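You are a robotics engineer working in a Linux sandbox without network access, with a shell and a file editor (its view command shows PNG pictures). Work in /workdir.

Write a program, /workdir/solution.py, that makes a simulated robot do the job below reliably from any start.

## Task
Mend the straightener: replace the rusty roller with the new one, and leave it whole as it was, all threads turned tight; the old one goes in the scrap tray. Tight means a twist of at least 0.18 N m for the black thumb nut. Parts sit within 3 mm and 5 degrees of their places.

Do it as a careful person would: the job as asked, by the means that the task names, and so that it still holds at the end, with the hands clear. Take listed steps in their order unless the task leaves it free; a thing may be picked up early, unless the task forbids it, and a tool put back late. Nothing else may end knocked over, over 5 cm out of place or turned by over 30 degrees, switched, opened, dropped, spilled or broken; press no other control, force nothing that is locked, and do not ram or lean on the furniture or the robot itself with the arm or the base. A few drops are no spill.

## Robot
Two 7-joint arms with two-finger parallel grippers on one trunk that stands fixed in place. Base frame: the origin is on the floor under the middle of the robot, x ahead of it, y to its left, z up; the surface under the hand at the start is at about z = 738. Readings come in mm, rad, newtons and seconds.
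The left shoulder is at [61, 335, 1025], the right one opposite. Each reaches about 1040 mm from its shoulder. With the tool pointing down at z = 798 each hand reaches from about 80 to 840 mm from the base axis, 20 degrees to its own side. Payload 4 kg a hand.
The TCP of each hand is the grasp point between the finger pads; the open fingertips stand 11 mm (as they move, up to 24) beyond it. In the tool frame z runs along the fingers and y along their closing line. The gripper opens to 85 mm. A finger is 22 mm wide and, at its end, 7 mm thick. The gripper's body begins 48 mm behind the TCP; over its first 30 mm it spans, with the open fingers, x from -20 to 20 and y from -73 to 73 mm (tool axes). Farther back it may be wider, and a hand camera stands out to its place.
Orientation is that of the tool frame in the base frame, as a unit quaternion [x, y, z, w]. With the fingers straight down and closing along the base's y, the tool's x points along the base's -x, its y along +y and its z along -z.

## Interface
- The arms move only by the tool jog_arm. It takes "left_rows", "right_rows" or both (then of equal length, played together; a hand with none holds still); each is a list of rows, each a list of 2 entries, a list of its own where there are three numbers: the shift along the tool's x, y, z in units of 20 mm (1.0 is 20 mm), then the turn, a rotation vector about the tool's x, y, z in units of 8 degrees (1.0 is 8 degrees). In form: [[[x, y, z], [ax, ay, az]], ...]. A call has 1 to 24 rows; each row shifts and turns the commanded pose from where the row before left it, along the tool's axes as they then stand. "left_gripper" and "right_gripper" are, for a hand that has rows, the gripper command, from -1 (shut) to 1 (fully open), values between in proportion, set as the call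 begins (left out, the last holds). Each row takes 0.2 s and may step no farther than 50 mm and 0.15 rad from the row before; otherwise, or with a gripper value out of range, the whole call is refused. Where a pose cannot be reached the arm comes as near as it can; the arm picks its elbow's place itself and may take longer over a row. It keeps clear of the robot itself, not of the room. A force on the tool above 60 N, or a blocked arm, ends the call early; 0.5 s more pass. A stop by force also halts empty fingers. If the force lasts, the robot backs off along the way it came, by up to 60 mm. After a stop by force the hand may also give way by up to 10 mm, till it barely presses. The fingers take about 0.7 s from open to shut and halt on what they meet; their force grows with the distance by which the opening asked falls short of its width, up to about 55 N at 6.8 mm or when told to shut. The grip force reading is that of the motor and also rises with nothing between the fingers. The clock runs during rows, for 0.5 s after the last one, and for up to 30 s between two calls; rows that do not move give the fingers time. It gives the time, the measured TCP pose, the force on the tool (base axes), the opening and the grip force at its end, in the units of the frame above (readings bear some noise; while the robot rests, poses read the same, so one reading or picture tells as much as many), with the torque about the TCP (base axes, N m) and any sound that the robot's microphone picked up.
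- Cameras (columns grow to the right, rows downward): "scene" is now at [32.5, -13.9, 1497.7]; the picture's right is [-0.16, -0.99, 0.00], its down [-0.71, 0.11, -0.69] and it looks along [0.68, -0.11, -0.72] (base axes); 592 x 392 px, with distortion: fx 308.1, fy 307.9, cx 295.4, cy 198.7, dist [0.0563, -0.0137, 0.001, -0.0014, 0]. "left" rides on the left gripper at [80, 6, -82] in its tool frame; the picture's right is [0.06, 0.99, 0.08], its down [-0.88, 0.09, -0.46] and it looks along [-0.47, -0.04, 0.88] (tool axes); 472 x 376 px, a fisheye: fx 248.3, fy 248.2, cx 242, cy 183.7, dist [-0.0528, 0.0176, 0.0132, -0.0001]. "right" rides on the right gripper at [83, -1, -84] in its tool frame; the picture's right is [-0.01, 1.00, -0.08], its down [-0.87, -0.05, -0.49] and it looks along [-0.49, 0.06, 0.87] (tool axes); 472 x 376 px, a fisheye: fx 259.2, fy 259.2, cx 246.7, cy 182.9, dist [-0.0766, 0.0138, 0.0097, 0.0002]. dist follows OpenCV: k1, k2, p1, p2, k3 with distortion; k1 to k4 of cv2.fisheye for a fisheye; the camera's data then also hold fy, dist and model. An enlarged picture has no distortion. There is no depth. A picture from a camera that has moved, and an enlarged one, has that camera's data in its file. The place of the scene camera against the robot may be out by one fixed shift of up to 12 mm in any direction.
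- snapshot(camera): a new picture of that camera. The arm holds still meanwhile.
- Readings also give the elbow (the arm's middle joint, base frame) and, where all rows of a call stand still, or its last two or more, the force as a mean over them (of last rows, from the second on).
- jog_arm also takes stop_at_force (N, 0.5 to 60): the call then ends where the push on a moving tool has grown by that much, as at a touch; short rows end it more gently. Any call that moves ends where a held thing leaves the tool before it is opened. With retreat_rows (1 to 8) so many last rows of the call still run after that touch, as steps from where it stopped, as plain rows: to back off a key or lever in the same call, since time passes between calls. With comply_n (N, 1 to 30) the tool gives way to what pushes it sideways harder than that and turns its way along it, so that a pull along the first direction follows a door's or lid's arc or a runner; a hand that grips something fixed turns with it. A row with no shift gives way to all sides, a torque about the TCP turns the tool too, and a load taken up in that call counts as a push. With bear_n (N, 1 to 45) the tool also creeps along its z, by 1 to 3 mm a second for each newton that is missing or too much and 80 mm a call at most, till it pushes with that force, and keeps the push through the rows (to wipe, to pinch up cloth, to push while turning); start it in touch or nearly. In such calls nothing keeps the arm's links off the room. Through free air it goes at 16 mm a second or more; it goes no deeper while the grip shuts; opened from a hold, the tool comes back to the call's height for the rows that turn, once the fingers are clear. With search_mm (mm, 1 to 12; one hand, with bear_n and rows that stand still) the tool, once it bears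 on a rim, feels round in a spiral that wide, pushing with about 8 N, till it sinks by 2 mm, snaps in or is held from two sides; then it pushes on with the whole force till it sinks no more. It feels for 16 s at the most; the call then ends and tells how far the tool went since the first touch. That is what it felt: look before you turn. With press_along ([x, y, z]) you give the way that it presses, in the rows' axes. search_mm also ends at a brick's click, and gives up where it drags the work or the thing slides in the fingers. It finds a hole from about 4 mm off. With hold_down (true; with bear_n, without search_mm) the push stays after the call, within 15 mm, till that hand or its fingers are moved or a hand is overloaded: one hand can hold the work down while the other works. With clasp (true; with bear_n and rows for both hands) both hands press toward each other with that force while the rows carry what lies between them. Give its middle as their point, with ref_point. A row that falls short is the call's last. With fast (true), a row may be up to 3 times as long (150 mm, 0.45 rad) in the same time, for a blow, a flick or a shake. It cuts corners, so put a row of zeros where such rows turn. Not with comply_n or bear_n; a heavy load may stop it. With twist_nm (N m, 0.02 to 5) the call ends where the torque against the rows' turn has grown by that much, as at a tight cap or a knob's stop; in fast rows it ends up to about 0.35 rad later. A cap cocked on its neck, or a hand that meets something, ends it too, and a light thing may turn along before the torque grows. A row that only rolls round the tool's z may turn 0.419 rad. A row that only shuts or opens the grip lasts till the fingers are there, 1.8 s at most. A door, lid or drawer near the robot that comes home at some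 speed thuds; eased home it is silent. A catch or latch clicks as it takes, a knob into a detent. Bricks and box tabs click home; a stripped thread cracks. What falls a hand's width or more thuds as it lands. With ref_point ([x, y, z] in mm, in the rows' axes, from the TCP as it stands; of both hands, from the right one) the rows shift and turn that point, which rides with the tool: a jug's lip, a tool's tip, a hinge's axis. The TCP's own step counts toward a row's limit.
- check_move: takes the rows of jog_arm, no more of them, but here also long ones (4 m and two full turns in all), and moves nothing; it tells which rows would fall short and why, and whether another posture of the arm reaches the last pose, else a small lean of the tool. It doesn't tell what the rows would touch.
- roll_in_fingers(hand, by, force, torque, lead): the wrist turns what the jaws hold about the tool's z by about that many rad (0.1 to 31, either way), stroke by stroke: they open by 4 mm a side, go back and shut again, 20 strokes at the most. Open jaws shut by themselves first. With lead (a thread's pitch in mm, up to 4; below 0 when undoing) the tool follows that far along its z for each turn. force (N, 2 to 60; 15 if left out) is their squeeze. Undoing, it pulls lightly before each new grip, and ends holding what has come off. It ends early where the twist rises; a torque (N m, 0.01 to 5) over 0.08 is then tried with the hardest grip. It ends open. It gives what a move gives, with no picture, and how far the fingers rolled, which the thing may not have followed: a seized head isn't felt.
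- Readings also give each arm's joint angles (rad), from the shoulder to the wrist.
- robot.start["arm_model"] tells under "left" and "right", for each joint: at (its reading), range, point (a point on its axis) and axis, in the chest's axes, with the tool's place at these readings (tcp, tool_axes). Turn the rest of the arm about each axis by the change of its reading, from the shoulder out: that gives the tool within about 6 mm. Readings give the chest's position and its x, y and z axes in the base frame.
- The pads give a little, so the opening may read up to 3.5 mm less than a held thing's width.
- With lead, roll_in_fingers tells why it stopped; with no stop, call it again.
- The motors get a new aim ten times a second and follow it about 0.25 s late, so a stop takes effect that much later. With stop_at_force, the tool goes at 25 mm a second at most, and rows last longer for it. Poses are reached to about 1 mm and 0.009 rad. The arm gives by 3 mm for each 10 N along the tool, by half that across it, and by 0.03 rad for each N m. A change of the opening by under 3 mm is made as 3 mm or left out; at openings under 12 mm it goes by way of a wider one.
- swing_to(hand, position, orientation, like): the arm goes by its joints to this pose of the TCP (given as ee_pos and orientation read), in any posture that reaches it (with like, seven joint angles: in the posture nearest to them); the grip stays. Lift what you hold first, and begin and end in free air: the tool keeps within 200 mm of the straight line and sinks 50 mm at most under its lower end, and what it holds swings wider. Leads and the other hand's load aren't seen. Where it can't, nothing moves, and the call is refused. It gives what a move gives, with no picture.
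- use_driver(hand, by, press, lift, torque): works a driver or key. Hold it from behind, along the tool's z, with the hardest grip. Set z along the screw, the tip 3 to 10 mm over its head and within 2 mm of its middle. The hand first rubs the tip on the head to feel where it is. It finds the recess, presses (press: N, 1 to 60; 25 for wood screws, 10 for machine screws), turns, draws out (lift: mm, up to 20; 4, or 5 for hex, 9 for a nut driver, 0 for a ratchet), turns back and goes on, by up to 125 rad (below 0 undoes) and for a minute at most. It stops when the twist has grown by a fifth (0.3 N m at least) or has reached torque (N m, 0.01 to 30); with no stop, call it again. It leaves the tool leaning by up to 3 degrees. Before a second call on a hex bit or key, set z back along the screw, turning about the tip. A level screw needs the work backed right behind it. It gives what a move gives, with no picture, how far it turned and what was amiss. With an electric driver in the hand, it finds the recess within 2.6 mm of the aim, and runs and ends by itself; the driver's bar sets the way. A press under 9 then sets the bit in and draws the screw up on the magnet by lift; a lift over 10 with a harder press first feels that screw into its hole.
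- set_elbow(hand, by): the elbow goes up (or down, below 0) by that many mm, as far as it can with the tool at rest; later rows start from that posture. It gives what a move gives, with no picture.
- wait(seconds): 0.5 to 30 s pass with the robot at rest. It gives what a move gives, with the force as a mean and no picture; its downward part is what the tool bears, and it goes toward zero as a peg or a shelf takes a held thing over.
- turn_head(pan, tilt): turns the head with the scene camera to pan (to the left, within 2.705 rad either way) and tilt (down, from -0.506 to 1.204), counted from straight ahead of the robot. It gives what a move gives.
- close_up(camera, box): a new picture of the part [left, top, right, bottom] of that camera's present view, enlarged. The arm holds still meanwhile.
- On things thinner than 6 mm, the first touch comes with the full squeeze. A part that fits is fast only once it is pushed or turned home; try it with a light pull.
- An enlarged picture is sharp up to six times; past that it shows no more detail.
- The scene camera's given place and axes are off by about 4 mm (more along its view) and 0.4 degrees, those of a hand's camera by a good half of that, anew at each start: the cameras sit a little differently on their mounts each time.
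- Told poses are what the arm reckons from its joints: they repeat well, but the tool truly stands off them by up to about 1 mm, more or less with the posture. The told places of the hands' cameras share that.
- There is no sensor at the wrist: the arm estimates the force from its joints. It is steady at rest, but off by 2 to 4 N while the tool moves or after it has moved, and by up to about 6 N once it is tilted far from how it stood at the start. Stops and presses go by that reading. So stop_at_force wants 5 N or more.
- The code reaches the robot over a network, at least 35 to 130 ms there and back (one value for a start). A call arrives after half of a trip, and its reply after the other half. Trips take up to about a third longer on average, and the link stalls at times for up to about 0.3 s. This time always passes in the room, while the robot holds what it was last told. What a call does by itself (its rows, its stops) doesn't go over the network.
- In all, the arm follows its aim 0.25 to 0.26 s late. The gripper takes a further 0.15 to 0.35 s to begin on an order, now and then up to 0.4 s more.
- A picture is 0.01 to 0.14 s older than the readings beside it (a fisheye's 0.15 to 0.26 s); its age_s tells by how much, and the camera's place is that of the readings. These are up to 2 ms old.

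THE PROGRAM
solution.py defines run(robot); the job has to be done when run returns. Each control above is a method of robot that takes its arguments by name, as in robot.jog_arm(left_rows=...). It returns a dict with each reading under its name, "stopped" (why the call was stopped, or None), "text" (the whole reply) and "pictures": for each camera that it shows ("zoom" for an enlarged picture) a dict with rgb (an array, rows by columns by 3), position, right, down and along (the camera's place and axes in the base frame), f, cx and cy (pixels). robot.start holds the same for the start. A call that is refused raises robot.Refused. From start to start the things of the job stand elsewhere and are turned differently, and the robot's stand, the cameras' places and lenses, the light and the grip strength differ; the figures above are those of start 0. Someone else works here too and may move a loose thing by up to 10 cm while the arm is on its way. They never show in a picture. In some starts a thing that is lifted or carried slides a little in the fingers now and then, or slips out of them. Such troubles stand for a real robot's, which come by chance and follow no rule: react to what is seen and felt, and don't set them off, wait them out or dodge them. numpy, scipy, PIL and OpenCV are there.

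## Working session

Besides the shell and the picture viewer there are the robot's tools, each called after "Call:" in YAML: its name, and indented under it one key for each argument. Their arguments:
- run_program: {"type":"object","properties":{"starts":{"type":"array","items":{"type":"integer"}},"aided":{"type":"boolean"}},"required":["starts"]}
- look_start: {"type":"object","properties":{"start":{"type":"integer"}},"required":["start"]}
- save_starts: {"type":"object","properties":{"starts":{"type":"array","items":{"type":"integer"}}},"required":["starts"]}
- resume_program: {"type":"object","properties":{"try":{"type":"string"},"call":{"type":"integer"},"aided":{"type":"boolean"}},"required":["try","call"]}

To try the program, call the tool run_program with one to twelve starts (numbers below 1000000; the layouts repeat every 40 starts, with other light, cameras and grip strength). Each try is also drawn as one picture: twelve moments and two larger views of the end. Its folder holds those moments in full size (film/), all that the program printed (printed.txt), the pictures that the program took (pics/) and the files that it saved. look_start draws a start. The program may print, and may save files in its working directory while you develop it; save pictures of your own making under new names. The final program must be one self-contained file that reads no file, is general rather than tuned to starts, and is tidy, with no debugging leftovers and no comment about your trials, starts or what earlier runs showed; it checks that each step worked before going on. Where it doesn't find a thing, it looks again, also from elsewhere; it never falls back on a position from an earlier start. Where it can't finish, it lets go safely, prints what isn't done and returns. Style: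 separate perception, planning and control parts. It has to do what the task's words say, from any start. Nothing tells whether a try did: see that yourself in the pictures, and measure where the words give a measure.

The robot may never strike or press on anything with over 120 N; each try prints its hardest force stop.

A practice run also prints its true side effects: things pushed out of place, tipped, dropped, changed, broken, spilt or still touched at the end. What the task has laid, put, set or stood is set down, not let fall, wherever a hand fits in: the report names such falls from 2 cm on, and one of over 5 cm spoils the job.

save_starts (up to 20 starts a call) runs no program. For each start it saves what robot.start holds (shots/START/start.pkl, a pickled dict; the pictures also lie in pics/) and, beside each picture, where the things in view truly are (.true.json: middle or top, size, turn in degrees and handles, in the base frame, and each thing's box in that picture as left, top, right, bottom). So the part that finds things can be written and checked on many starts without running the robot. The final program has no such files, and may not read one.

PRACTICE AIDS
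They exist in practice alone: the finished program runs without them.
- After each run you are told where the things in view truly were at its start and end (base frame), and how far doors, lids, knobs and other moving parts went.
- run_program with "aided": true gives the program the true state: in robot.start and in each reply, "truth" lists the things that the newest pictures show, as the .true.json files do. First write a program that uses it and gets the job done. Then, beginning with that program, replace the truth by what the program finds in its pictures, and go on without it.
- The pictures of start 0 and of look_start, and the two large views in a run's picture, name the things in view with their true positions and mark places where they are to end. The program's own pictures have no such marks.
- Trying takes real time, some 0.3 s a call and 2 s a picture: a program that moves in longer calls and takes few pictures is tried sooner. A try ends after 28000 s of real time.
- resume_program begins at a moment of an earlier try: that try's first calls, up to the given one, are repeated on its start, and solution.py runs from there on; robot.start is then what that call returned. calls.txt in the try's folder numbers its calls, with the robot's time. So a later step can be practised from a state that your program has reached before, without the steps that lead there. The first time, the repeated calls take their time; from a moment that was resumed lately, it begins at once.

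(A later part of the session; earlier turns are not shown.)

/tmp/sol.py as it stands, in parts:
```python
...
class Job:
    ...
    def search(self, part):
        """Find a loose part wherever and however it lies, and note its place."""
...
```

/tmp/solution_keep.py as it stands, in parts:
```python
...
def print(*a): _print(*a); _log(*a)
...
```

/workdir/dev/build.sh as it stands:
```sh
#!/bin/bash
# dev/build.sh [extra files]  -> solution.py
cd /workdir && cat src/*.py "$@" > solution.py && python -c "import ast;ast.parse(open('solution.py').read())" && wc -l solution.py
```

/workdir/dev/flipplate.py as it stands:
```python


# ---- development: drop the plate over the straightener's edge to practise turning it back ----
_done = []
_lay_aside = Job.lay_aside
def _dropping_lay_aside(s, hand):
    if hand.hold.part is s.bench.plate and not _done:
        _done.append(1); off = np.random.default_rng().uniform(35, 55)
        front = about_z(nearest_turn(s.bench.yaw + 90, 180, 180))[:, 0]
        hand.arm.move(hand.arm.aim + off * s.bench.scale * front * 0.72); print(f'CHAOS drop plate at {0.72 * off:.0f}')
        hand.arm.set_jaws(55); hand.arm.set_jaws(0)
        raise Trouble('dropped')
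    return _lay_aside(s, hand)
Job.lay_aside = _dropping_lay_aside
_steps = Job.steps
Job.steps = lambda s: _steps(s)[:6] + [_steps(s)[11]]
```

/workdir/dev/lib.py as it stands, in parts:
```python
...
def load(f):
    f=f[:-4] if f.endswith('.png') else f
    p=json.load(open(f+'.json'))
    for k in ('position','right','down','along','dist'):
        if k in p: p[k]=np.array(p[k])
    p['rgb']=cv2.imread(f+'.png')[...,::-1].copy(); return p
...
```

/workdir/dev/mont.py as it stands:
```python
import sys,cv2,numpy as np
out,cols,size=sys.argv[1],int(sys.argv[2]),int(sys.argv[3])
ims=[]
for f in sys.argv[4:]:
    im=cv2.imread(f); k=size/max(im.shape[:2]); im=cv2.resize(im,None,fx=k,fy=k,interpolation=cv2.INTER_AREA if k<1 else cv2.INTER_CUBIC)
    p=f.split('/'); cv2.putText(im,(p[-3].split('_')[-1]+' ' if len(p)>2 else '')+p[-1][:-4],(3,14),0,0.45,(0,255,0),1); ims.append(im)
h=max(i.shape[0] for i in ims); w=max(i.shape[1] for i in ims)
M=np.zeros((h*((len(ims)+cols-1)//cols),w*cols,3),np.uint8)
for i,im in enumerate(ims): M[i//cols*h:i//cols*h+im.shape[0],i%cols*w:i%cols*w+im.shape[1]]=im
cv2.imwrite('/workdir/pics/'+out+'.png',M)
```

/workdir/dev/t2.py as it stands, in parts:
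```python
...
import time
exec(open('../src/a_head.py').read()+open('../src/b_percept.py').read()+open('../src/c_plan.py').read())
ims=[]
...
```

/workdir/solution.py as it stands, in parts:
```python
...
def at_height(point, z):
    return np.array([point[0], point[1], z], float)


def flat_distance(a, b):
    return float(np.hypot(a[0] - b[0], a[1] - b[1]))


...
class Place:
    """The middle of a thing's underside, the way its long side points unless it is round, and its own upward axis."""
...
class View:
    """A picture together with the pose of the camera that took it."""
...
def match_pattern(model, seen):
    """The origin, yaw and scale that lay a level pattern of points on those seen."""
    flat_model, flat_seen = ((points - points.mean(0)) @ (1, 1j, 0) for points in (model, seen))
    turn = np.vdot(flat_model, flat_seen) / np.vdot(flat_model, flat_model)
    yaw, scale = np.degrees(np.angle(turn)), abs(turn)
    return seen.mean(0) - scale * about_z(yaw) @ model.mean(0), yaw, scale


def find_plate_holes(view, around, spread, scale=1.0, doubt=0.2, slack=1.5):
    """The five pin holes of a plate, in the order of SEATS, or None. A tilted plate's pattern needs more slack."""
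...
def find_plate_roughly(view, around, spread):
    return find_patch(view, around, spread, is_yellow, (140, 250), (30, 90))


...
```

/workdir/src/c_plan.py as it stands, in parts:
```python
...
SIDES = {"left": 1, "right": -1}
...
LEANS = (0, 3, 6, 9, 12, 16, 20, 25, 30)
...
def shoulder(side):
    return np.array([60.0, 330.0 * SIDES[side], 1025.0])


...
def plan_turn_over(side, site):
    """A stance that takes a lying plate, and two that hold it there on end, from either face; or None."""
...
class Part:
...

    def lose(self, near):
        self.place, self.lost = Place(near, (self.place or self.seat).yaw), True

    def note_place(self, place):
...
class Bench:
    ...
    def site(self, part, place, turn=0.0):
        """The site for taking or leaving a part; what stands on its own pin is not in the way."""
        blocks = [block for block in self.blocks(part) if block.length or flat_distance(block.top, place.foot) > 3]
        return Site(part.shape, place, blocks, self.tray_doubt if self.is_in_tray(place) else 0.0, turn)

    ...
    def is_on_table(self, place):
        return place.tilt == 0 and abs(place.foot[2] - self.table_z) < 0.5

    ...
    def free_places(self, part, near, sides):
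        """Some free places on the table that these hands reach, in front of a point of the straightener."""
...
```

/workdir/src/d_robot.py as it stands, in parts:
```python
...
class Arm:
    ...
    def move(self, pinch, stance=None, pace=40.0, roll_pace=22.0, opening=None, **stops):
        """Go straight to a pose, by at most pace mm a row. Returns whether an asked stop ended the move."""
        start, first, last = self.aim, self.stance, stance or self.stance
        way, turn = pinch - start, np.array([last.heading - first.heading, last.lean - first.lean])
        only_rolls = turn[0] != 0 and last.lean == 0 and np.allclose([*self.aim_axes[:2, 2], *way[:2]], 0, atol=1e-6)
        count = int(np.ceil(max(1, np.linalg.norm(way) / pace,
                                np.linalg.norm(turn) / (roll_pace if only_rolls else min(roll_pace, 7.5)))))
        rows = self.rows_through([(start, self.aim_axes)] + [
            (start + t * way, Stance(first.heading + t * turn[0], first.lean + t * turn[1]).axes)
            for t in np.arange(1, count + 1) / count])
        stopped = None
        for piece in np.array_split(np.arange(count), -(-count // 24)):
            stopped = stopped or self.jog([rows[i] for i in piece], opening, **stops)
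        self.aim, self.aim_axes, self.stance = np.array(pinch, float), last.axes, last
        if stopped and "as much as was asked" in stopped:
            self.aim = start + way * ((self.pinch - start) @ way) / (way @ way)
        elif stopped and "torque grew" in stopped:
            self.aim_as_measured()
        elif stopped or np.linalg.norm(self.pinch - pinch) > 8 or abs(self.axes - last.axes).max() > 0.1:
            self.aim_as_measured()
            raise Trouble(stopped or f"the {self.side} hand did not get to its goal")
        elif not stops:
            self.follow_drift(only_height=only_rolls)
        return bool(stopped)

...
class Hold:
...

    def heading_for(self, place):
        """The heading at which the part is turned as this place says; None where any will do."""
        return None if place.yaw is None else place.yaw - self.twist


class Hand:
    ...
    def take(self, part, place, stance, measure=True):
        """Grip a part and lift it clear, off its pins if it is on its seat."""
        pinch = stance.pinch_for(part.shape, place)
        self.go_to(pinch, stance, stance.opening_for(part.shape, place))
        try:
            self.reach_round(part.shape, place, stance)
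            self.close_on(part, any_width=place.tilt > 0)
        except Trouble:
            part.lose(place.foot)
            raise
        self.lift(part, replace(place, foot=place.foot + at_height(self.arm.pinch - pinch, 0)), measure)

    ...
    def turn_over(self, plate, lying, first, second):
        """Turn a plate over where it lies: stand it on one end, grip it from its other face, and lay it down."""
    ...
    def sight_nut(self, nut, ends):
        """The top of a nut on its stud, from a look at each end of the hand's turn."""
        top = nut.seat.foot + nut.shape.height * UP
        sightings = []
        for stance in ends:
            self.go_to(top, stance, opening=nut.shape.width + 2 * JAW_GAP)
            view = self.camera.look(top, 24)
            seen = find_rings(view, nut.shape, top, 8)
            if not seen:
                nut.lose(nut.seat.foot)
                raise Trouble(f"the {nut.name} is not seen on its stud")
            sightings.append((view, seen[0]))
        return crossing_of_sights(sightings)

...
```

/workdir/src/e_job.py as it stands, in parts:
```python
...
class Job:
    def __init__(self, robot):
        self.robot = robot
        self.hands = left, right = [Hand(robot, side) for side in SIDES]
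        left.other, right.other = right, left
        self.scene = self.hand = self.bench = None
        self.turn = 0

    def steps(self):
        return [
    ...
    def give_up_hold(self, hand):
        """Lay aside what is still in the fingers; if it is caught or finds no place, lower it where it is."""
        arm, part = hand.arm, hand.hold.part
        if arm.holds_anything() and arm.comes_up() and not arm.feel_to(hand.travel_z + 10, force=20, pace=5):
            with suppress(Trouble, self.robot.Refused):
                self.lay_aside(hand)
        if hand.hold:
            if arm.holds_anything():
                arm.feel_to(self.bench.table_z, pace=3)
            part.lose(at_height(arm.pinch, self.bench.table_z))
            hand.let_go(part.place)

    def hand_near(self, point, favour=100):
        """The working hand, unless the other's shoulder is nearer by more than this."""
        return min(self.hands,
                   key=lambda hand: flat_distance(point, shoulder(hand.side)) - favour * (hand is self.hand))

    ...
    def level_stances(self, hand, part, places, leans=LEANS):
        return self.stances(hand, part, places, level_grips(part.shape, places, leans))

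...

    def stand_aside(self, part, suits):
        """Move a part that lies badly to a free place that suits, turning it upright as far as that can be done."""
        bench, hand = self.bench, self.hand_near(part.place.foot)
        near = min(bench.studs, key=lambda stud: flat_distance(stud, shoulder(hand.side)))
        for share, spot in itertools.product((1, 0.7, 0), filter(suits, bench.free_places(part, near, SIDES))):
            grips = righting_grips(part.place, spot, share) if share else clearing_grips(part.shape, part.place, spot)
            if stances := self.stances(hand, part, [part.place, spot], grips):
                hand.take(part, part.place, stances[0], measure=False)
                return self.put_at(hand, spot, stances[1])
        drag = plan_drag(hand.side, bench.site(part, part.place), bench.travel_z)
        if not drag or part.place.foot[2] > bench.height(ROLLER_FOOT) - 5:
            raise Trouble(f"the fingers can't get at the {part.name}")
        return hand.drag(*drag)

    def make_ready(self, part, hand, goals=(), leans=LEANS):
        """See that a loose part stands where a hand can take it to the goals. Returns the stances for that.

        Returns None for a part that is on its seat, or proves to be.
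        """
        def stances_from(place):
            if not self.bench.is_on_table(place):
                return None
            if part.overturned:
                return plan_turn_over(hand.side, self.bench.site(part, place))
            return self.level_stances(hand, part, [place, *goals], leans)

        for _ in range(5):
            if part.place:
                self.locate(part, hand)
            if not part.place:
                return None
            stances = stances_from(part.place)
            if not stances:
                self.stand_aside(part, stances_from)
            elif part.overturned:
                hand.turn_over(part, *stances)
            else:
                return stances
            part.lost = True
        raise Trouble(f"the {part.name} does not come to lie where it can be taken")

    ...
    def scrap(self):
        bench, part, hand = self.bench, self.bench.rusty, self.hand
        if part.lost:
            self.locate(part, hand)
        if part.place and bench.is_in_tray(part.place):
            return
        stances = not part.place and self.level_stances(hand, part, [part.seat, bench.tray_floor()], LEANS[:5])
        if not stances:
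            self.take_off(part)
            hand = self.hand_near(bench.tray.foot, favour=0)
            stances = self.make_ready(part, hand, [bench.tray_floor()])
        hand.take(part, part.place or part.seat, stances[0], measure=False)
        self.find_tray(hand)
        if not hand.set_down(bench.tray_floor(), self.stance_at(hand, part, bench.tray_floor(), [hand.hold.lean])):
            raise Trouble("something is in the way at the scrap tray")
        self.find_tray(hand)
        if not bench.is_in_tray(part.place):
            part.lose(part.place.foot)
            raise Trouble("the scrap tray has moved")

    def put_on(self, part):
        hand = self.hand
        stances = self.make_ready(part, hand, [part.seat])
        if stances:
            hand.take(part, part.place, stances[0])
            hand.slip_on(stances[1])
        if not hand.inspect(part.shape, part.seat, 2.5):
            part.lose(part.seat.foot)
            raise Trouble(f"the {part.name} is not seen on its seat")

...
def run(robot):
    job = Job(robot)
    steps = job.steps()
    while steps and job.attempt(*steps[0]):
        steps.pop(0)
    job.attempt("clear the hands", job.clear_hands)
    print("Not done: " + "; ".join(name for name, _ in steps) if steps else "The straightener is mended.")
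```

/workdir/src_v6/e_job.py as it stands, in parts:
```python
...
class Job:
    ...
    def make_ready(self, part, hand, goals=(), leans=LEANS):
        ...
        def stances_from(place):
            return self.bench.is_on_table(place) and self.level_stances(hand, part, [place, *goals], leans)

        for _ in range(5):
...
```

```bash
cd /workdir; python dev/mont.py two 2 420 runs/025_start16/pics/217_zoom.png runs/032_start5/pics/205_zoom.png; dev/build.sh; cp solution.py /tmp/clean_v7.py; dev/build.sh dev/shim.py dev/flipplate.py
```

```text
1789 solution.py
1880 solution.py
```

View /workdir/pics/two.png

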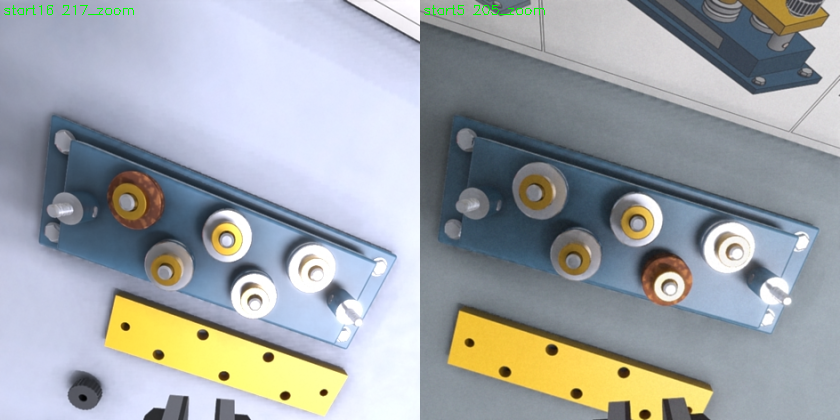

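Call:
run_program:
  starts: [19,4,11,23,12,25,59,14]
  aided: true

```text
start 19: the program ran to its end; ended at 488 s after 252 calls; force stops 0; side effects: none; picture: runs/033_start19/film.png
truly, at the start (base frame, mm): roller middle [541.0, -426.0, 749.0], turned 114.0 degrees; roller middle [692.0, -201.0, 783.0], turned -98.0 degrees; brass spacer middle [692.0, -201.0, 797.0], turned -98.0 degrees; yellow top plate middle [712.0, -174.0, 809.0], turned -98.0 degrees; black thumb nut middle [724.0, -83.0, 827.0], turned -63.0 degrees; black thumb nut middle [699.0, -264.0, 826.0], turned -6.0 degrees; rusty roller middle [700.0, -142.0, 783.0], turned -98.0 degrees; scrap top [639.0, 95.0, 745.0], turned -119.0 degrees; scrap tray middle [639.0, 95.0, 755.0], turned -119.0 degrees
truly, at the end (base frame, mm): roller middle [735.0, -117.0, 783.0], turned -98.0 degrees; brass spacer middle [735.0, -117.0, 797.0], turned -98.0 degrees; roller middle [727.0, -176.0, 783.0], turned -98.0 degrees; brass spacer middle [727.0, -176.0, 797.0], turned -98.0 degrees; roller middle [719.0, -235.0, 783.0], turned -98.0 degrees; brass spacer middle [719.0, -235.0, 797.0], turned -98.0 degrees; roller middle [541.0, -426.0, 749.0], turned 114.0 degrees; brass spacer middle [700.0, -142.0, 797.0], turned -98.0 degrees; roller middle [692.0, -201.0, 783.0], turned -98.0 degrees; yellow top plate middle [712.0, -173.0, 809.0], turned -98.0 degrees; black thumb nut middle [552.0, -57.0, 751.0], turned 92.0 degrees; black thumb nut middle [486.0, -235.0, 751.0], turned 70.0 degrees; rusty roller middle [700.0, -142.0, 783.0], turned -98.0 degrees; scrap top [639.0, 95.0, 745.0], turned -119.0 degrees
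While trying to take the first thumb nut off: stopped in row 9 (right hand): the held thing left the tool; the commanded pose is now the measured one
CHAOS drop plate at 31
While trying to take the top plate off: dropped
The straightener is mended.

start 4: the program ran to its end; ended at 711 s after 390 calls; force stops 1, the hardest at 60 N; side effects: none; picture: runs/033_start4/film.png
truly, at the start (base frame, mm): roller middle [627.0, -54.0, 741.0], turned 51.0 degrees; roller middle [706.0, -66.0, 771.0], turned -99.0 degrees; brass spacer middle [706.0, -66.0, 783.0], turned -99.0 degrees; roller middle [697.0, -118.0, 771.0], turned -99.0 degrees; yellow top plate middle [715.0, -95.0, 794.0], turned -99.0 degrees; black thumb nut middle [728.0, -15.0, 808.0], turned -99.0 degrees; black thumb nut middle [701.0, -175.0, 809.0], turned 118.0 degrees; scrap top [727.0, 162.0, 738.0], turned -90.0 degrees; scrap tray middle [727.0, 162.0, 749.0], turned -90.0 degrees
truly, at the end (base frame, mm): roller middle [627.0, -54.0, 741.0], turned 51.0 degrees; brass spacer middle [737.0, -45.0, 783.0], turned -99.0 degrees; roller middle [728.0, -97.0, 771.0], turned -99.0 degrees; brass spacer middle [728.0, -97.0, 783.0], turned -99.0 degrees; roller middle [720.0, -149.0, 771.0], turned -99.0 degrees; brass spacer middle [720.0, -149.0, 783.0], turned -99.0 degrees; roller middle [706.0, -66.0, 771.0], turned -100.0 degrees; brass spacer middle [706.0, -66.0, 783.0], turned -100.0 degrees; roller middle [697.0, -118.0, 771.0], turned -100.0 degrees; yellow top plate middle [715.0, -95.0, 794.0], turned 81.0 degrees; black thumb nut middle [517.0, 21.0, 742.0], turned -43.0 degrees; black thumb nut middle [489.0, -140.0, 742.0], turned -28.0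 degrees; rusty roller middle [737.0, -45.0, 771.0], turned -99.0 degrees; scrap top [727.0, 162.0, 738.0], turned -90.0 degrees
CHAOS drop plate at 27
While trying to take the top plate off: dropped
While trying to take the top plate off: stopped in row 7 (right hand): the held thing left the tool; the commanded pose is now the measured one
While trying to take the top plate off: the top plate slipped from the fingers
The straightener is mended.

start 11: the program ran to its end; ended at 429 s after 224 calls; force stops 0; side effects: none; picture: runs/033_start11/film.png
truly, at the start (base frame, mm): roller middle [541.0, -62.0, 745.0], turned -101.0 degrees; roller middle [593.0, 24.0, 780.0], turned -87.0 degrees; brass spacer middle [593.0, 24.0, 793.0], turned -87.0 degrees; roller middle [596.0, -37.0, 780.0], turned -87.0 degrees; brass spacer middle [596.0, -37.0, 793.0], turned -87.0 degrees; yellow top plate middle [610.0, -6.0, 806.0], turned -87.0 degrees; black thumb nut middle [605.0, 87.0, 823.0], turned -13.0 degrees; black thumb nut middle [616.0, -98.0, 822.0], turned 87.0 degrees; scrap top [546.0, 234.0, 741.0], turned -32.0 degrees; scrap tray middle [546.0, 234.0, 752.0], turned -32.0 degrees
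truly, at the end (base frame, mm): roller middle [622.0, 55.0, 780.0], turned -87.0 degrees; brass spacer middle [622.0, 55.0, 793.0], turned -87.0 degrees; roller middle [540.0, -62.0, 745.0], turned -101.0 degrees; brass spacer middle [626.0, -5.0, 793.0], turned -87.0 degrees; roller middle [629.0, -65.0, 780.0], turned -87.0 degrees; brass spacer middle [629.0, -65.0, 793.0], turned -87.0 degrees; roller middle [593.0, 24.0, 780.0], turned -87.0 degrees; brass spacer middle [593.0, 23.0, 793.0], turned -86.0 degrees; roller middle [596.0, -37.0, 780.0], turned -87.0 degrees; brass spacer middle [597.0, -37.0, 793.0], turned -87.0 degrees; yellow top plate middle [437.0, 52.0, 743.0], turned -103.0 degrees; black thumb nut middle [390.0, 74.0, 747.0], turned -9.0 degrees; black thumb nut middle [400.0, -112.0, 747.0], turned -51.0 degrees; rusty roller middle [626.0, -5.0, 780.0], turned -87.0 degrees; scrap top [546.0, 234.0, 741.0], turned -32.0 degrees; scrap tray middle [546.0, 234.0, 752.0], turned -32.0 degrees
CHAOS drop plate at 29
While trying to take the top plate off: dropped
While trying to take the top plate off: the right hand did not get to its goal
While trying to take the top plate off: the right hand did not get to its goal
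While trying to take the top plate off: the right hand did not get to its goal
While trying to take the top plate off: the right hand did not get to its goal
While trying to take the top plate off: the right hand did not get to its goal
While trying to take the top plate off: the right hand did not get to its goal
While trying to take the top plate off: the right hand did not get to its goal
While trying to clear the hands: the right hand did not get to its goal
Not done: take the top plate off; put the top plate on

start 23: the program ran to its end; ended at 886 s after 485 calls; force stops 0; side effects: none; picture: runs/033_start23/film.png
truly, at the start (base frame, mm): roller middle [618.0, -96.0, 740.0], turned 40.0 degrees; roller middle [700.0, -118.0, 774.0], turned -101.0 degrees; brass spacer middle [700.0, -118.0, 787.0], turned -101.0 degrees; roller middle [689.0, -176.0, 774.0], turned -101.0 degrees; brass spacer middle [689.0, -176.0, 787.0], turned -101.0 degrees; yellow top plate middle [710.0, -150.0, 800.0], turned -101.0 degrees; black thumb nut middle [727.0, -60.0, 817.0], turned 134.0 degrees; black thumb nut middle [692.0, -239.0, 815.0], turned -101.0 degrees; scrap top [853.0, 89.0, 736.0], turned -123.0 degrees; scrap tray middle [853.0, 89.0, 747.0], turned -123.0 degrees
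truly, at the end (base frame, mm): roller middle [628.0, -92.0, 740.0], turned 42.0 degrees; brass spacer middle [736.0, -94.0, 787.0], turned -101.0 degrees; roller middle [725.0, -153.0, 774.0], turned -101.0 degrees; brass spacer middle [725.0, -153.0, 787.0], turned -101.0 degrees; roller middle [713.0, -211.0, 774.0], turned -101.0 degrees; brass spacer middle [713.0, -211.0, 787.0], turned -101.0 degrees; roller middle [700.0, -118.0, 774.0], turned -101.0 degrees; brass spacer middle [700.0, -118.0, 787.0], turned -101.0 degrees; roller middle [689.0, -176.0, 774.0], turned -101.0 degrees; brass spacer middle [689.0, -176.0, 787.0], turned -101.0 degrees; yellow top plate middle [709.0, -150.0, 800.0], turned -101.0 degrees; black thumb nut middle [516.0, -18.0, 741.0], turned -34.0 degrees; black thumb nut middle [480.0, -199.0, 741.0], turned -87.0 degrees; rusty roller middle [736.0, -94.0, 774.0], turned -101.0 degrees; scrap top [853.0, 89.0, 736.0], turned -123.0 degrees
While trying to take the second thumb nut off: stopped in row 8 (right hand): the held thing left the tool; the commanded pose is now the measured one
CHAOS drop plate at 37
While trying to take the top plate off: dropped
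While trying to take the top plate off: the fingers met something on the way down
The straightener is mended.

start 12: the program ran to its end; ended at 666 s after 352 calls; force stops 0; side effects: none; picture: runs/033_start12/film.png
truly, at the start (base frame, mm): roller middle [688.0, -130.0, 777.0], turned -76.0 degrees; roller middle [580.0, -188.0, 745.0], turned -168.0 degrees; yellow top plate middle [708.0, -153.0, 801.0], turned -76.0 degrees; black thumb nut middle [688.0, -71.0, 815.0], turned -76.0 degrees; black thumb nut middle [728.0, -234.0, 816.0], turned 145.0 degrees; rusty roller middle [701.0, -183.0, 777.0], turned -76.0 degrees; scrap top [629.0, 59.0, 742.0], turned -52.0 degrees; scrap tray middle [629.0, 59.0, 752.0], turned -52.0 degrees
truly, at the end (base frame, mm): 
CHAOS drop plate at 37
While trying to take the top plate off: dropped
While trying to take the top plate off: stopped in row 7 (right hand): the held thing left the tool; the commanded pose is now the measured one
The straightener is mended.

start 25: the program ran to its end; ended at 1374 s after 902 calls; force stops 0; side effects: st nut1 on the floor; st bar was dropped, not set down; picture: runs/033_start25/film.png
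truly, at the start (base frame, mm): roller middle [500.0, -175.0, 740.0], turned 90.0 degrees; roller middle [618.0, -64.0, 774.0], turned -100.0 degrees; roller middle [608.0, -122.0, 774.0], turned -100.0 degrees; yellow top plate middle [628.0, -96.0, 799.0], turned -100.0 degrees; black thumb nut middle [644.0, -7.0, 815.0], turned -100.0 degrees; black thumb nut middle [613.0, -185.0, 816.0], turned -73.0 degrees; scrap top [610.0, 170.0, 736.0], turned -64.0 degrees; leaflet middle [788.0, -221.0, 863.0], turned -98.0 degrees; scrap tray middle [610.0, 170.0, 746.0], turned -64.0 degrees
truly, at the end (base frame, mm): roller middle [500.0, -175.0, 740.0], turned 90.0 degrees; brass spacer middle [653.0, -40.0, 787.0], turned -100.0 degrees; roller middle [643.0, -98.0, 774.0], turned -100.0 degrees; brass spacer middle [643.0, -98.0, 787.0], turned -100.0 degrees; roller middle [633.0, -156.0, 774.0], turned -100.0 degrees; brass spacer middle [633.0, -156.0, 787.0], turned -100.0 degrees; roller middle [618.0, -64.0, 774.0], turned -100.0 degrees; brass spacer middle [618.0, -64.0, 787.0], turned -100.0 degrees; roller middle [608.0, -122.0, 774.0], turned -100.0 degrees; brass spacer middle [608.0, -122.0, 787.0], turned -100.0 degrees; yellow top plate middle [473.0, -69.0, 738.0], turned -124.0 degrees; black thumb nut middle [432.0, 29.0, 742.0], turned -152.0 degrees; black thumb nut middle [462.0, -404.0, 5.0], turned -30.0 degrees; rusty roller middle [653.0, -40.0, 774.0], turned -100.0 degrees; scrap top [610.0, 170.0, 736.0], turned -64.0 degrees
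CHAOS drop plate at 32
While trying to take the top plate off: dropped
While trying to take the top plate off: the right hand did not get to its goal
While trying to take the top plate off: the top plate does not come to lie where it can be taken
While trying to take the top plate off: the right hand did not get to its goal
While trying to take the top plate off: the top plate does not come to lie where it can be taken
While trying to take the top plate off: the top plate does not come to lie where it can be taken
While trying to take the top plate off: the top plate does not come to lie where it can be taken
While trying to take the top plate off: the top plate does not come to lie where it can be taken
Not done: take the top plate off; put the top plate on

start 59: the program ran to its end; ended at 551 s after 276 calls; force stops 0; side effects: none; picture: runs/033_start59/film.png
truly, at the start (base frame, mm): roller middle [541.0, -426.0, 749.0], turned 114.0 degrees; brass spacer middle [700.0, -142.0, 797.0], turned -98.0 degrees; roller middle [692.0, -201.0, 783.0], turned -98.0 degrees; yellow top plate middle [712.0, -174.0, 809.0], turned -98.0 degrees; black thumb nut middle [724.0, -83.0, 827.0], turned -63.0 degrees; black thumb nut middle [699.0, -264.0, 826.0], turned -6.0 degrees; rusty roller middle [700.0, -142.0, 783.0], turned -98.0 degrees; scrap top [639.0, 95.0, 745.0], turned -119.0 degrees; scrap tray middle [639.0, 95.0, 755.0], turned -119.0 degrees
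truly, at the end (base frame, mm): roller middle [735.0, -117.0, 783.0], turned -98.0 degrees; brass spacer middle [735.0, -117.0, 797.0], turned -98.0 degrees; roller middle [727.0, -176.0, 783.0], turned -98.0 degrees; brass spacer middle [727.0, -176.0, 797.0], turned -98.0 degrees; roller middle [719.0, -235.0, 783.0], turned -98.0 degrees; brass spacer middle [719.0, -235.0, 797.0], turned -98.0 degrees; roller middle [541.0, -426.0, 749.0], turned 114.0 degrees; brass spacer middle [700.0, -142.0, 797.0], turned -98.0 degrees; roller middle [692.0, -201.0, 783.0], turned -98.0 degrees; yellow top plate middle [712.0, -173.0, 809.0], turned -98.0 degrees; black thumb nut middle [511.0, -54.0, 751.0], turned 15.0 degrees; black thumb nut middle [486.0, -235.0, 751.0], turned 71.0 degrees; rusty roller middle [700.0, -142.0, 783.0], turned -98.0 degrees; scrap top [639.0, 95.0, 745.0], turned -119.0 degrees
CHAOS drop plate at 33
While trying to take the top plate off: dropped
The straightener is mended.

start 14: the program ran to its end; ended at 466 s after 244 calls; force stops 0; side effects: none; picture: runs/033_start14/film.png
truly, at the start (base frame, mm): roller middle [576.0, -422.0, 753.0], turned -154.0 degrees; roller middle [644.0, -136.0, 784.0], turned -99.0 degrees; roller middle [635.0, -190.0, 784.0], turned -99.0 degrees; yellow top plate middle [653.0, -165.0, 808.0], turned -99.0 degrees; black thumb nut middle [666.0, -83.0, 823.0], turned 40.0 degrees; black thumb nut middle [641.0, -247.0, 822.0], turned 85.0 degrees; scrap top [629.0, 187.0, 750.0], turned -74.0 degrees; scrap tray middle [629.0, 187.0, 760.0], turned -74.0 degrees
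truly, at the end (base frame, mm): roller middle [676.0, -114.0, 784.0], turned -99.0 degrees; brass spacer middle [676.0, -114.0, 797.0], turned -99.0 degrees; roller middle [576.0, -422.0, 753.0], turned -154.0 degrees; brass spacer middle [667.0, -167.0, 797.0], turned -99.0 degrees; roller middle [659.0, -221.0, 784.0], turned -99.0 degrees; brass spacer middle [659.0, -221.0, 797.0], turned -99.0 degrees; roller middle [644.0, -136.0, 784.0], turned -99.0 degrees; brass spacer middle [644.0, -136.0, 797.0], turned -99.0 degrees; roller middle [635.0, -190.0, 784.0], turned -99.0 degrees; brass spacer middle [635.0, -190.0, 797.0], turned -99.0 degrees; yellow top plate middle [654.0, -165.0, 808.0], turned -99.0 degrees; black thumb nut middle [454.0, -50.0, 755.0], turned -94.0 degrees; black thumb nut middle [429.0, -214.0, 755.0], turned 166.0 degrees; rusty roller middle [667.0, -167.0, 784.0], turned -99.0 degrees; scrap top [629.0, 187.0, 750.0], turned -74.0 degrees
CHAOS drop plate at 35
While trying to take the top plate off: dropped
The straightener is mended.
```

```bash
cd /workdir; cp /tmp/clean_v7.py solution.py; for s in 11 25 4 12; do echo "== $s"; n=$(grep -n "CHAOS" runs/033_start$s/log.txt | head -1 | cut -d: -f1); tail -n +$n runs/033_start$s/log.txt | grep -E "While|> (turn_over|stand_aside|take |drag|set_down)|!!|yellow top" | sed -E "s/.*(\('yellow top plate', \([^)]*\), [^)]*\)).*/         \1/" | cut -c1-130 | uniq | head -26; done
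```

```text
== 11
While trying to take the top plate off: dropped
         ('yellow top plate', (495.0, -12.0, 743.0), -102.0, 180)
   > stand_aside top plate 
    > drag right [494.66, -11.96, 749.21] S(36,0) [-30.0, 0.0, 0.0]
While trying to take the top plate off: the right hand did not get to its goal
   > stand_aside top plate 
    > drag right [494.63, -12.08, 749.21] S(36,0) [-30.0, 0.0, 0.0]
While trying to take the top plate off: the right hand did not get to its goal
         ('yellow top plate', (437.0, 52.0, 743.0), -103.0, 180)
   > stand_aside top plate 
    > drag right [437.07, 52.12, 749.21] S(45,0) [25.98, -15.0, 0.0]
While trying to take the top plate off: the right hand did not get to its goal
   > stand_aside top plate 
    > drag right [436.91, 51.96, 749.21] S(45,0) [25.98, -15.0, 0.0]
While trying to take the top plate off: the right hand did not get to its goal
While trying to clear the hands: the right hand did not get to its goal
== 25
   !! ['heard: thud, thud']
While trying to take the top plate off: dropped
   > stand_aside top plate 
    > drag right [472.36, -70.59, 743.52] S(32,0) [25.98, 15.0, 0.0]
         ('yellow top plate', (472.0, -71.0, 738.0), -124.0, 180)
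   > stand_aside top plate 
    > drag right [472.32, -70.65, 743.52] S(32,0) [25.98, 15.0, 0.0]
   > stand_aside top plate 
    > drag right [472.32, -70.57, 743.52] S(32,0) [25.98, 15.0, 0.0]
   > stand_aside top plate 
    > drag right [472.57, -70.38, 743.52] S(32,0) [25.98, 15.0, 0.0]
   > stand_aside top plate 
    > drag right [472.41, -70.53, 743.52] S(32,0) [25.98, 15.0, 0.0]
While trying to take the top plate off: the right hand did not get to its goal
   > stand_aside top plate 
    > drag right [472.46, -70.3, 743.52] S(32,0) [25.98, 15.0, 0.0]
   > stand_aside top plate 
    > drag right [472.61, -70.2, 743.52] S(32,0) [25.98, 15.0, 0.0]
   > stand_aside top plate 
    > drag right [472.61, -70.09, 743.52] S(32,0) [25.98, 15.0, 0.0]
   > stand_aside top plate 
    > drag right [472.51, -70.27, 743.52] S(32,0) [25.98, 15.0, 0.0]
   > stand_aside top plate 
    > drag right [472.52, -69.99, 743.52] S(32,0) [25.98, 15.0, 0.0]
While trying to take the top plate off: the top plate does not come to lie where it can be taken
   > stand_aside top plate 
== 4
While trying to take the top plate off: dropped
         ('yellow top plate', (648.0, -86.0, 748.0), -109.0, 166)
   > stand_aside top plate 
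    > drag right [650.25, -87.04, 753.81] S(22,0) [-21.21, -21.21, 0.0]
         ('yellow top plate', (630.0, -110.0, 749.0), -109.0, 172)
   > stand_aside top plate 
    > take right top plate P([ 630.7  -109.83  744.77],70.85,tilt 8 to -52) S(71,0)
    > set_down right P([427.87 -33.77 733.8 ],80.41) S(80,-4)
   > turn_over right top plate S(79,-35) S(129,55) S(-51,55)
    > take right top plate P([428.92 -35.18 733.8 ],79.37) S(79,-35)
   !! ['heard: thud', 'stopped in row 7 (right hand): the held thing left the tool; the commanded pose is now the measured one']
While trying to take the top plate off: stopped in row 7 (right hand): the held thing left the tool; the commanded pose is now the
         ('yellow top plate', (462.0, -99.0, 747.0), 161.0, 155)
   > stand_aside top plate 
    > take right top plate P([462.44 -98.65 742.44],-18.83,tilt 25 to 72) S(-19,0)
   !! ['stops so far: 1, the hardest at 60 N', 'stopped in row 1 (right hand): the force on the tool passed its limit at 60 N (the
    > set_down right P([ 397.87 -213.77  733.8 ],-99.59) S(-100,-0)
While trying to take the top plate off: the top plate slipped from the fingers
         ('yellow top plate', (467.0, -92.0, 739.0), 161.0, 180)
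  > take right top plate P([467.05 -92.38 733.8 ],-18.78) S(-19,0)
         ('yellow top plate', (715.0, -94.0, 843.0), 81.0, 180)
         ('yellow top plate', (715.0, -95.0, 794.0), 81.0, 180)
== 12
While trying to take the top plate off: dropped
   > stand_aside top plate 
    > take right top plate P([ 616.99 -168.29  737.97],121.47) S(121,0)
    > set_down right P([410.82  36.43 737.97],-76.45) S(-76,0)
         ('yellow top plate', (412.0, 36.0, 743.0), 104.0, 180)
   > turn_over right top plate S(104,-35) S(151,55) S(-29,55)
    > take right top plate P([411.66  36.51 737.97],-76.4) S(104,-35)
   !! ['stopped in row 7 (right hand): the held thing left the tool; the commanded pose is now the measured one']
While trying to take the top plate off: stopped in row 7 (right hand): the held thing left the tool; the commanded pose is now the
         ('yellow top plate', (417.0, 47.0, 743.0), 8.0, 0)
   > stand_aside top plate 
    > take right top plate P([417.35  47.47 737.97],8.22) S(8,0)
    > set_down right P([410.82  36.43 737.97],-76.45) S(-76,0)
         ('yellow top plate', (411.0, 37.0, 743.0), -76.0, 0)
   > turn_over right top plate S(104,-35) S(151,55) S(-29,55)
    > take right top plate P([411.12  37.   737.97],-76.33) S(104,-35)
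    > set_down right P([411.12  37.   737.97],103.67) S(104,-35)
         ('yellow top plate', (412.0, 37.0, 743.0), -76.0, 180)
  > take right top plate P([411.6   37.6  737.97],103.68) S(104,0)
         ('yellow top plate', (708.0, -153.0, 850.0), 104.0, 180)
```

```bash
cd /workdir; for s in 11 25; do n=$(grep -n "did not get to its goal" runs/033_start$s/log.txt | head -1 | cut -d: -f1); sed -n "$((n-10)),$((n+12))p" runs/033_start$s/log.txt | cut -c1-175; echo; done
```

```text
   > stand_aside top plate 
    = plan_drag right site 861.45 -> [[494.66, -11.96, 749.21],S(36,0),[-30.0, 0.0, 0.0]] (0.1s)
    > drag right [494.66, -11.96, 749.21] S(36,0) [-30.0, 0.0, 0.0]
     > touch right [494.66, -11.96, 749.21] S(36,0)
      #164 320s mv [494.7 -12.  861.4] S(36,0) e [-0.1  0.2 -0.1] [0.1 0.  0.1] F [-1.3  0.   0.2] Tz -0.04 w 0.0  
      #165 321s mv [494.7 -12.  780.2] S(36,0) e [ 0.6 -0.   0.3] [0.1 0.  0.1] F [-1.3  0.3  1. ] Tz 0.07 w 0.0  [ 0.5  0.8 -0.3  1.5  0.3  0.9 -0.2]
      #167 326s mv [494.8 -12.  730.2] S(36,0) e [ 0.2 -0.1 24.8] [0.1 0.  0.1] F [-2.  -0.6  0.1] Tz 0.07 w 0.0 4 (right hand): the force on the tool changed by as much as  
     = touch  -> 749.00 (0.0s)
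     #168 327s mv [494.8 -12.  748. ] S(36,0) e [0.5 0.2 7. ] [-0.   0.1  0.1] F [-4.  -2.9 12.7] Tz 0.09 w 0.0  
     #169 331s mv [464.8 -12.  748. ] S(36,1) e [6.6 0.8 7.1] [-0.2  0.  -0. ] F [ 5.  -0.2 11.2] Tz 0.09 w 0.0  
While trying to take the top plate off: the right hand did not get to its goal
 > clear_hands 
  #170 332s jaws 10 w 10.0 0.1 F [-1.  -0.4  1.7] Tz 0.09 0.02 
  #171 334s mv [471.4 -11.1 861.4] S(36,-0) e [-4.9 -0.8 -6.3] [ 0.1 -0.  -0. ] F [-0.3  0.5  0.5] Tz 0.0 w 10.0  [ 0.5  0.7 -0.3  1.5  0.2  1.  -0.2]
While trying to take the top plate off: the right hand did not get to its goal
 > clear_hands 
  #172 334s mv [466.6 -11.9 861.4] S(36,-0) e [ 0.  -0.1 -0.8] [ 0.1 -0.  -0. ] F [-0.1  0.5  0.4] Tz -0.07 w 10.0  [ 0.5  0.7 -0.3  1.5  0.2  1.  -0.2]
  #173 338s mv [ 275. -360. 1045.] S(0,0) e [ 0.4  0.3 -1.1] [-0.1 -0.1 -0.1] F [-0.9  0.9  0.1] Tz 0.06 w 10.0  
 > take_off top plate
  > make_ready top plate right
   > locate top plate right
    > confirm top plate right
     > inspect right plate P([494.66 -11.96 737.39],78.25) 15

   > stand_aside top plate 
    = plan_drag right site 854.18 -> [[472.41, -70.53, 743.52],S(32,0),[25.98, 15.0, 0.0]] (0.2s)
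    > drag right [472.41, -70.53, 743.52] S(32,0) [25.98, 15.0, 0.0]
     > touch right [472.41, -70.53, 743.52] S(32,0)
      #269 474s mv [472.4 -70.5 854.2] S(32,0) e [0.7 0.4 1.1] [-0.1 -0.   0.1] F [-0.7  0.   0.5] Tz 0.0 w 0.0  
      #270 475s mv [472.4 -70.5 774.5] S(32,0) e [0.3 0.6 0.4] [-0.1  0.1  0.1] F [0.5 0.4 0.7] Tz -0.07 w 0.0  [ 0.5  0.7 -0.1  1.7  0.2  0.7 -0.1]
      #272 479s mv [472.5 -70.3 724.5] S(32,0) e [ 0.   0.3 25. ] [-0.1  0.1  0.1] F [0.6 0.5 0.9] Tz -0.02 w 0.0 3 (right hand): the force on the tool changed by as much as  
     = touch  -> 743.50 (0.0s)
     #273 481s mv [472.5 -70.3 742.5] S(32,0) e [0.2 0.5 6.9] [-0.1  0.1  0.1] F [-2.7 -1.1 14.3] Tz -0.03 w 0.0  
     #274 484s mv [498.5 -55.3 742.5] S(32,-0) e [-3.6 -1.3  7.1] [ 0.1  0.  -0. ] F [-8.2 -4.2 14.5] Tz 0.06 w 0.0  
While trying to take the top plate off: the right hand did not get to its goal
 > clear_hands 
  #275 486s jaws 10 w 9.9 0.1 F [0.8 0.2 0.8] Tz 0.06 0.03 
  #276 487s mv [494.9 -56.6 854.2] S(32,-0) e [ 2.5  0.8 -5.8] [0.1 0.4 0.1] F [-0.6 -0.2  0. ] Tz -0.19 w 9.9  [ 0.5  0.7 -0.2  1.5  0.1  1.  -0.1]
  #277 490s mv [ 275. -360. 1045.] S(0,0) e [ 0.6  0.8 -6.6] [0.3 0.2 0.3] F [ 0.4 -0.2  0. ] Tz -0.09 w 9.9  
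 > take_off top plate
  > make_ready top plate right
   > locate top plate right
    > confirm top plate right
     > inspect right plate P([472.41 -70.53 731.92],56.25) 15
      #278 493s mv [443.4 -88.8 854.2] S(32,0) e [ 1.5  1.  -4.9] [-0.1 -0.1  0. ] F [-0.3  1.1 -0.7] Tz 0.1 w 9.9  
      #280 pic right [121, 43, 340, 262] 
      = find_part view plate [472.41, -70.53, 731.92] 17 -> [P([472.46 -70.3  731.92],56.27)] (0.1s)
```

```bash
cd /workdir; python - <<'E'
import glob,re,numpy as np
for f in sorted(glob.glob('runs/0*/log.txt')):
    for name in ('scrap tray','yellow top plate'):
        last=None; touched=False
        for l in open(f):
            if name=='yellow top plate' and re.search(r'> (take \w+ top plate|drag)',l): touched=True
            for m in re.finditer(r"\('%s', \(([^)]*)\), ([^,]*), ([^)]*)\)"%name,l):
                p=np.array(eval(m[1])); y=float(m[2])
                if last and not touched and np.linalg.norm(p-last[0])>12 and abs(p[2]-last[0][2])<2: print(f[5:-8],name,round(np.linalg.norm(p-last[0])),(y-last[1]+180)%360-180)
                last=p,y; touched=False
    # plate: laid place vs next find
    laid=None
    for l in open(f):
        if m:=re.search(r'> set_down \w+ P\(\[([^\]]*)\],(-?[\d.]+)\)',l): cand=np.array(m[1].split(),float),float(m[2]); laid=None; pend=True
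        elif '= set_down  -> True' in l and globals().get('pend'): laid=cand; pend=False
        elif 'While' in l: pend=False
        elif '> lift' in l and 'top plate' in l: laid=None
        elif laid and (m:=re.search(r'= (?:find_part view|fit_part \[view,view\]) plate .*-> \[(?:1.00,)?P\(\[([^\]]*)\],(-?[\d.]+)',l)):
            p=np.array(m[1].split(),float)
            if np.linalg.norm(p-laid[0])>12 and abs(p[2]-laid[0][2])<3: print(f[5:-8],'laid plate',round(np.linalg.norm(p-laid[0])),round((float(m[2])-laid[1]+180)%360-180)); laid=None
E
```

```text
022_start32 laid plate 64 0
023_start1 scrap tray 19 0.0
024_start6 laid plate 17 1
```

```bash
cd /workdir; cat > /tmp/moved.py <<'E'
import sys,glob,json; sys.path[:0]=['/tmp']
import numpy as np, sol
from PIL import Image
def view(f):
    d=json.load(open(f[:-3]+'json')); d['rgb']=np.array(Image.open(f).convert('RGB')); return sol.View(d)
for run in sys.argv[1:]:
    out=[]
    for z in sorted(glob.glob(run+'/pics/*_zoom.png'),key=lambda f:int(f.split('/')[-1].split('_')[0])):
        v=view(z)
        for h in ((805,) if not out else (748,)):
            r=sol.find_plate_roughly(v,np.array([600,-100,h]),300)
            H=r and sol.find_plate_holes(v,r.foot,30)
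            if H is not None:
                t,y,k=sol.match_pattern(sol.SEATS,H); out.append((z.split('/')[-1][:3],t[:2].round().tolist(),round(y),round(k,2)))
    print(run,out)
E
python /tmp/moved.py runs/029_start1001 runs/029_start1003
python - <<'E'
def rep(f,a,b):
    p='src/'+f; s=open(p).read(); assert s.count(a)==1,(f,a,s.count(a)); open(p,'w').write(s.replace(a,b))
rep('d_robot.py','''        elif stopped or np.linalg.norm(self.pinch - pinch) > 8 or abs(self.axes - last.axes).max() > 0.1:
''','''        elif stopped or missed > (16 if stops else 8) or abs(self.axes - last.axes).max() > 0.1:
''')
rep('d_robot.py','''        if stopped and "as much as was asked" in stopped:
''','''        missed = np.linalg.norm(self.pinch - pinch)
        if stopped and "as much as was asked" in stopped:
''')
# a lost part keeps the yaw that it had when it was lost
rep('c_plan.py','''    def lose(self, near):
        self.place, self.lost = Place(near, (self.place or self.seat).yaw), True
''','''    def lose(self, near):
        self.place, self.lost = Place(near.foot, near.yaw), True
''')
rep('d_robot.py','part.lose(place.foot)','part.lose(place)')
rep('d_robot.py','nut.lose(nut.seat.foot)','nut.lose(nut.seat)')
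rep('e_job.py','part.lose(part.place.foot)','part.lose(part.place)')
rep('e_job.py','part.lose(part.seat.foot)','part.lose(part.seat)')
rep('e_job.py','part.lose(at_height(arm.pinch, self.bench.table_z))','part.lose(Place(at_height(arm.pinch, self.bench.table_z), hand.hold.yaw_at(arm.heading)))')
rep('d_robot.py','''    def heading_for(self, place):
''','''    def yaw_at(self, heading):
        return None if self.twist is None else heading + self.twist

    def heading_for(self, place):
''')
rep('e_job.py','''    def stand_aside(self, part, suits):
        """Move a part that lies badly to a free place that suits, turning it upright as far as that can be done."""
        bench, hand = self.bench, self.hand_near(part.place.foot)
        near = min(bench.studs, key=lambda stud: flat_distance(stud, shoulder(hand.side)))
        for share, spot in itertools.product((1, 0.7, 0), filter(suits, bench.free_places(part, near, SIDES))):
''','''    def places_that_suit(self, part, suits):
        side = self.hand_near(part.place.foot).side
        near = min(self.bench.studs, key=lambda stud: flat_distance(stud, shoulder(side)))
        return list(filter(suits, self.bench.free_places(part, near, SIDES)))

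    def stand_aside(self, part, spots):
        """Move a part that lies badly to one of these places, turning it upright as far as that can be done."""
        bench, hand = self.bench, self.hand_near(part.place.foot)
        for share, spot in itertools.product((1, 0.7, 0), spots):
''')
rep('e_job.py','''    def make_ready(self, part, hand, goals=(), leans=LEANS):
''','''    def turn_face_up(self, plate, hand):
        """Turn back a plate that has rolled over, or first move it to where there is room for that."""
        def stances_at(place):
            return plan_turn_over(hand.side, self.bench.site(plate, place))

        if stances := stances_at(plate.place):
            hand.turn_over(plate, *stances)
        elif spots := self.places_that_suit(plate, stances_at):
            self.stand_aside(plate, spots)
        else:
            plate.overturned = False
            self.left_undone.append(f"turn the {plate.name} back on its first face")

    def make_ready(self, part, hand, goals=(), leans=LEANS):
''')
rep('e_job.py','''            if not self.bench.is_on_table(place):
                return None
            if part.overturned:
                return plan_turn_over(hand.side, self.bench.site(part, place))
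            return self.level_stances(hand, part, [place, *goals], leans)
''','''            return self.bench.is_on_table(place) and self.level_stances(hand, part, [place, *goals], leans)
''')
rep('e_job.py','''            stances = stances_from(part.place)
            if not stances:
                self.stand_aside(part, stances_from)
            elif part.overturned:
                hand.turn_over(part, *stances)
            else:
                return stances
''','''            if part.overturned and self.bench.is_on_table(part.place):
                self.turn_face_up(part, hand)
            elif stances := stances_from(part.place):
                return stances
            else:
                self.stand_aside(part, self.places_that_suit(part, stances_from))
''')
rep('e_job.py','''        self.turn = 0

''','''        self.turn, self.left_undone = 0, []

''')
rep('e_job.py','''    print("Not done: " + "; ".join(name for name, _ in steps) if steps else "The straightener is mended.")
''','''    undone = job.left_undone + [name for name, _ in steps]
    print("Not done: " + "; ".join(undone) if undone else "The straightener is mended.")
''')
E
grep -n "\.lose(" src/*.py; dev/build.sh && python dev/lint.py; cp solution.py /tmp/clean_v7.py; n=$(grep -n "60 N" runs/033_start4/log.txt | head -1 | cut -d: -f1); sed -n "$((n-7)),$((n+8))p" runs/033_start4/log.txt | cut -c1-330; grep -o "('black thumb nut', ([^)]*), [^)]*)" runs/033_start25/log.txt | tail -3; grep -n "thud" runs/033_start25/log.txt | head
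```

```text
runs/029_start1001 [('011', [634.0, -78.0], -95, np.float64(1.0)), ('277', [510.0, -66.0], -95, np.float64(1.0)), ('289', [500.0, 30.0], -96, np.float64(0.97)), ('293', [503.0, 25.0], -96, np.float64(0.98)), ('296', [500.0, 30.0], -96, np.float64(0.97)), ('299', [502.0, 29.0], -96, np.float64(1.0)), ('305', [502.0, 23.0], -96, np.float64(1.06))]
runs/029_start1003 [('011', [601.0, -139.0], -97, np.float64(1.03)), ('316', [478.0, -123.0], -97, np.float64(1.01)), ('324', [520.0, -56.0], -97, np.float64(1.02)), ('328', [517.0, -55.0], -97, np.float64(1.02)), ('331', [517.0, -54.0], -97, np.float64(1.02)), ('334', [518.0, -55.0], -97, np.float64(1.02)), ('337', [518.0, -55.0], -97, np.float64(1.01)), ('343', [516.0, -52.0], -97, np.float64(0.99))]
src/d_robot.py:283:            part.lose(place)
src/d_robot.py:393:                nut.lose(nut.seat)
src/e_job.py:65:            part.lose(Place(at_height(arm.pinch, self.bench.table_z), hand.hold.yaw_at(arm.heading)))
src/e_job.py:296:            part.lose(part.place)
src/e_job.py:306:            part.lose(part.seat)
1806 solution.py
undefined set()
unused {'run'}
unknown attrs {'fun', 'wait', 'swing_to', 'as_rotvec', 'jog_arm', 'apply', 'turn_head', 'Refused', 'snapshot', 'close_up', 'as_matrix'}
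long []
    > level_stances right top plate [P([457.87 146.23 733.8 ],80.41)] [0,3,6,9,12,16,20,25,30]
    = level_stances  -> [S(80,0)] (0.0s)
    > take right top plate P([462.44 -98.65 742.44],-18.83,tilt 25 to 72) S(-19,0)
     #342 637s mv [463.1 -96.6 846.3] S(-19,0) e [ 0.2  0.3 -0.2] [-0.2 -0.1  0.2] F [ 0.5  0.9 -1.4] Tz -0.08 w 50.7  
     > reach_round right plate P([462.44 -98.65 742.44],-18.83,tilt 25 to 72) S(-19,0)
      #343 640s mv [463.1 -96.6 777.2] S(-19,0) e [ 0.3 -0.2 -0.2] [-0.2 -0.1 -0.2] F [ 0.8 -0.3 -1.2] Tz 0.01 w 50.7  
      #344 642s mv [463.1 -96.6 747.2] S(-19,0) e [ 0.1 -0.1 -0.1] [-0.2 -0.1 -0.2] F [-0.2  0.4  0. ] Tz 0.14 w 50.7  
   !! ['stops so far: 1, the hardest at 60 N', 'stopped in row 1 (right hand): the force on the tool passed its limit at 60 N (the readings are from after the stop); the commanded pose is now the measured one']
     #345 644s jaws 0 w 15.7 1.7 F [-0.5 -0.5 -0.2] Tz 0.14 -0.05 stopped in row 1 (right hand): the force on the tool passed its limit at 60 N (the readings are from after the stop); the commanded pose is now the measured one
     > lift right top plate P([465.13 -97.37 742.44],-18.83,tilt 25 to 72) False
      > hold_at right top plate P([465.13 -97.37 742.44],-18.83,tilt 25 to 72)
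      = hold_at  -> Hold([-0.08  2.32 11.83],-0.19) (0.0s)
      #346 645s mv [465.8 -95.3 846.3] S(-19,0) e [ 0.2 -0.5 -0.1] [-0.1 -0.2  0. ] F [-0.4  0.5 -1. ] Tz -0.2 w 0.0  [ 0.5  0.6  0.   1.7 -0.   0.9 -0.8]
    > set_down right P([ 397.87 -213.77  733.8 ],-99.59) S(-100,-0)
     > carry_over right P([ 397.87 -213.77  733.8 ],-99.59) S(-100,-0)
      #347 647s mv [ 400.1 -214.3  846.3] S(-99,-0) e [-0.2  0.3  0.4] [-0.3 -0.   0.3] F [ 0.  -0.4 -0.5] Tz -0.08 w 0.0  
('black thumb nut', (432.0, 29.0, 742.0), -152.0, 0)
('black thumb nut', (402.0, -148.0, 742.0), 151.0, 0)
('black thumb nut', (462.0, -404.0, 5.0), -30.0, 90)
244:   !! ['heard: thud, thud']
```

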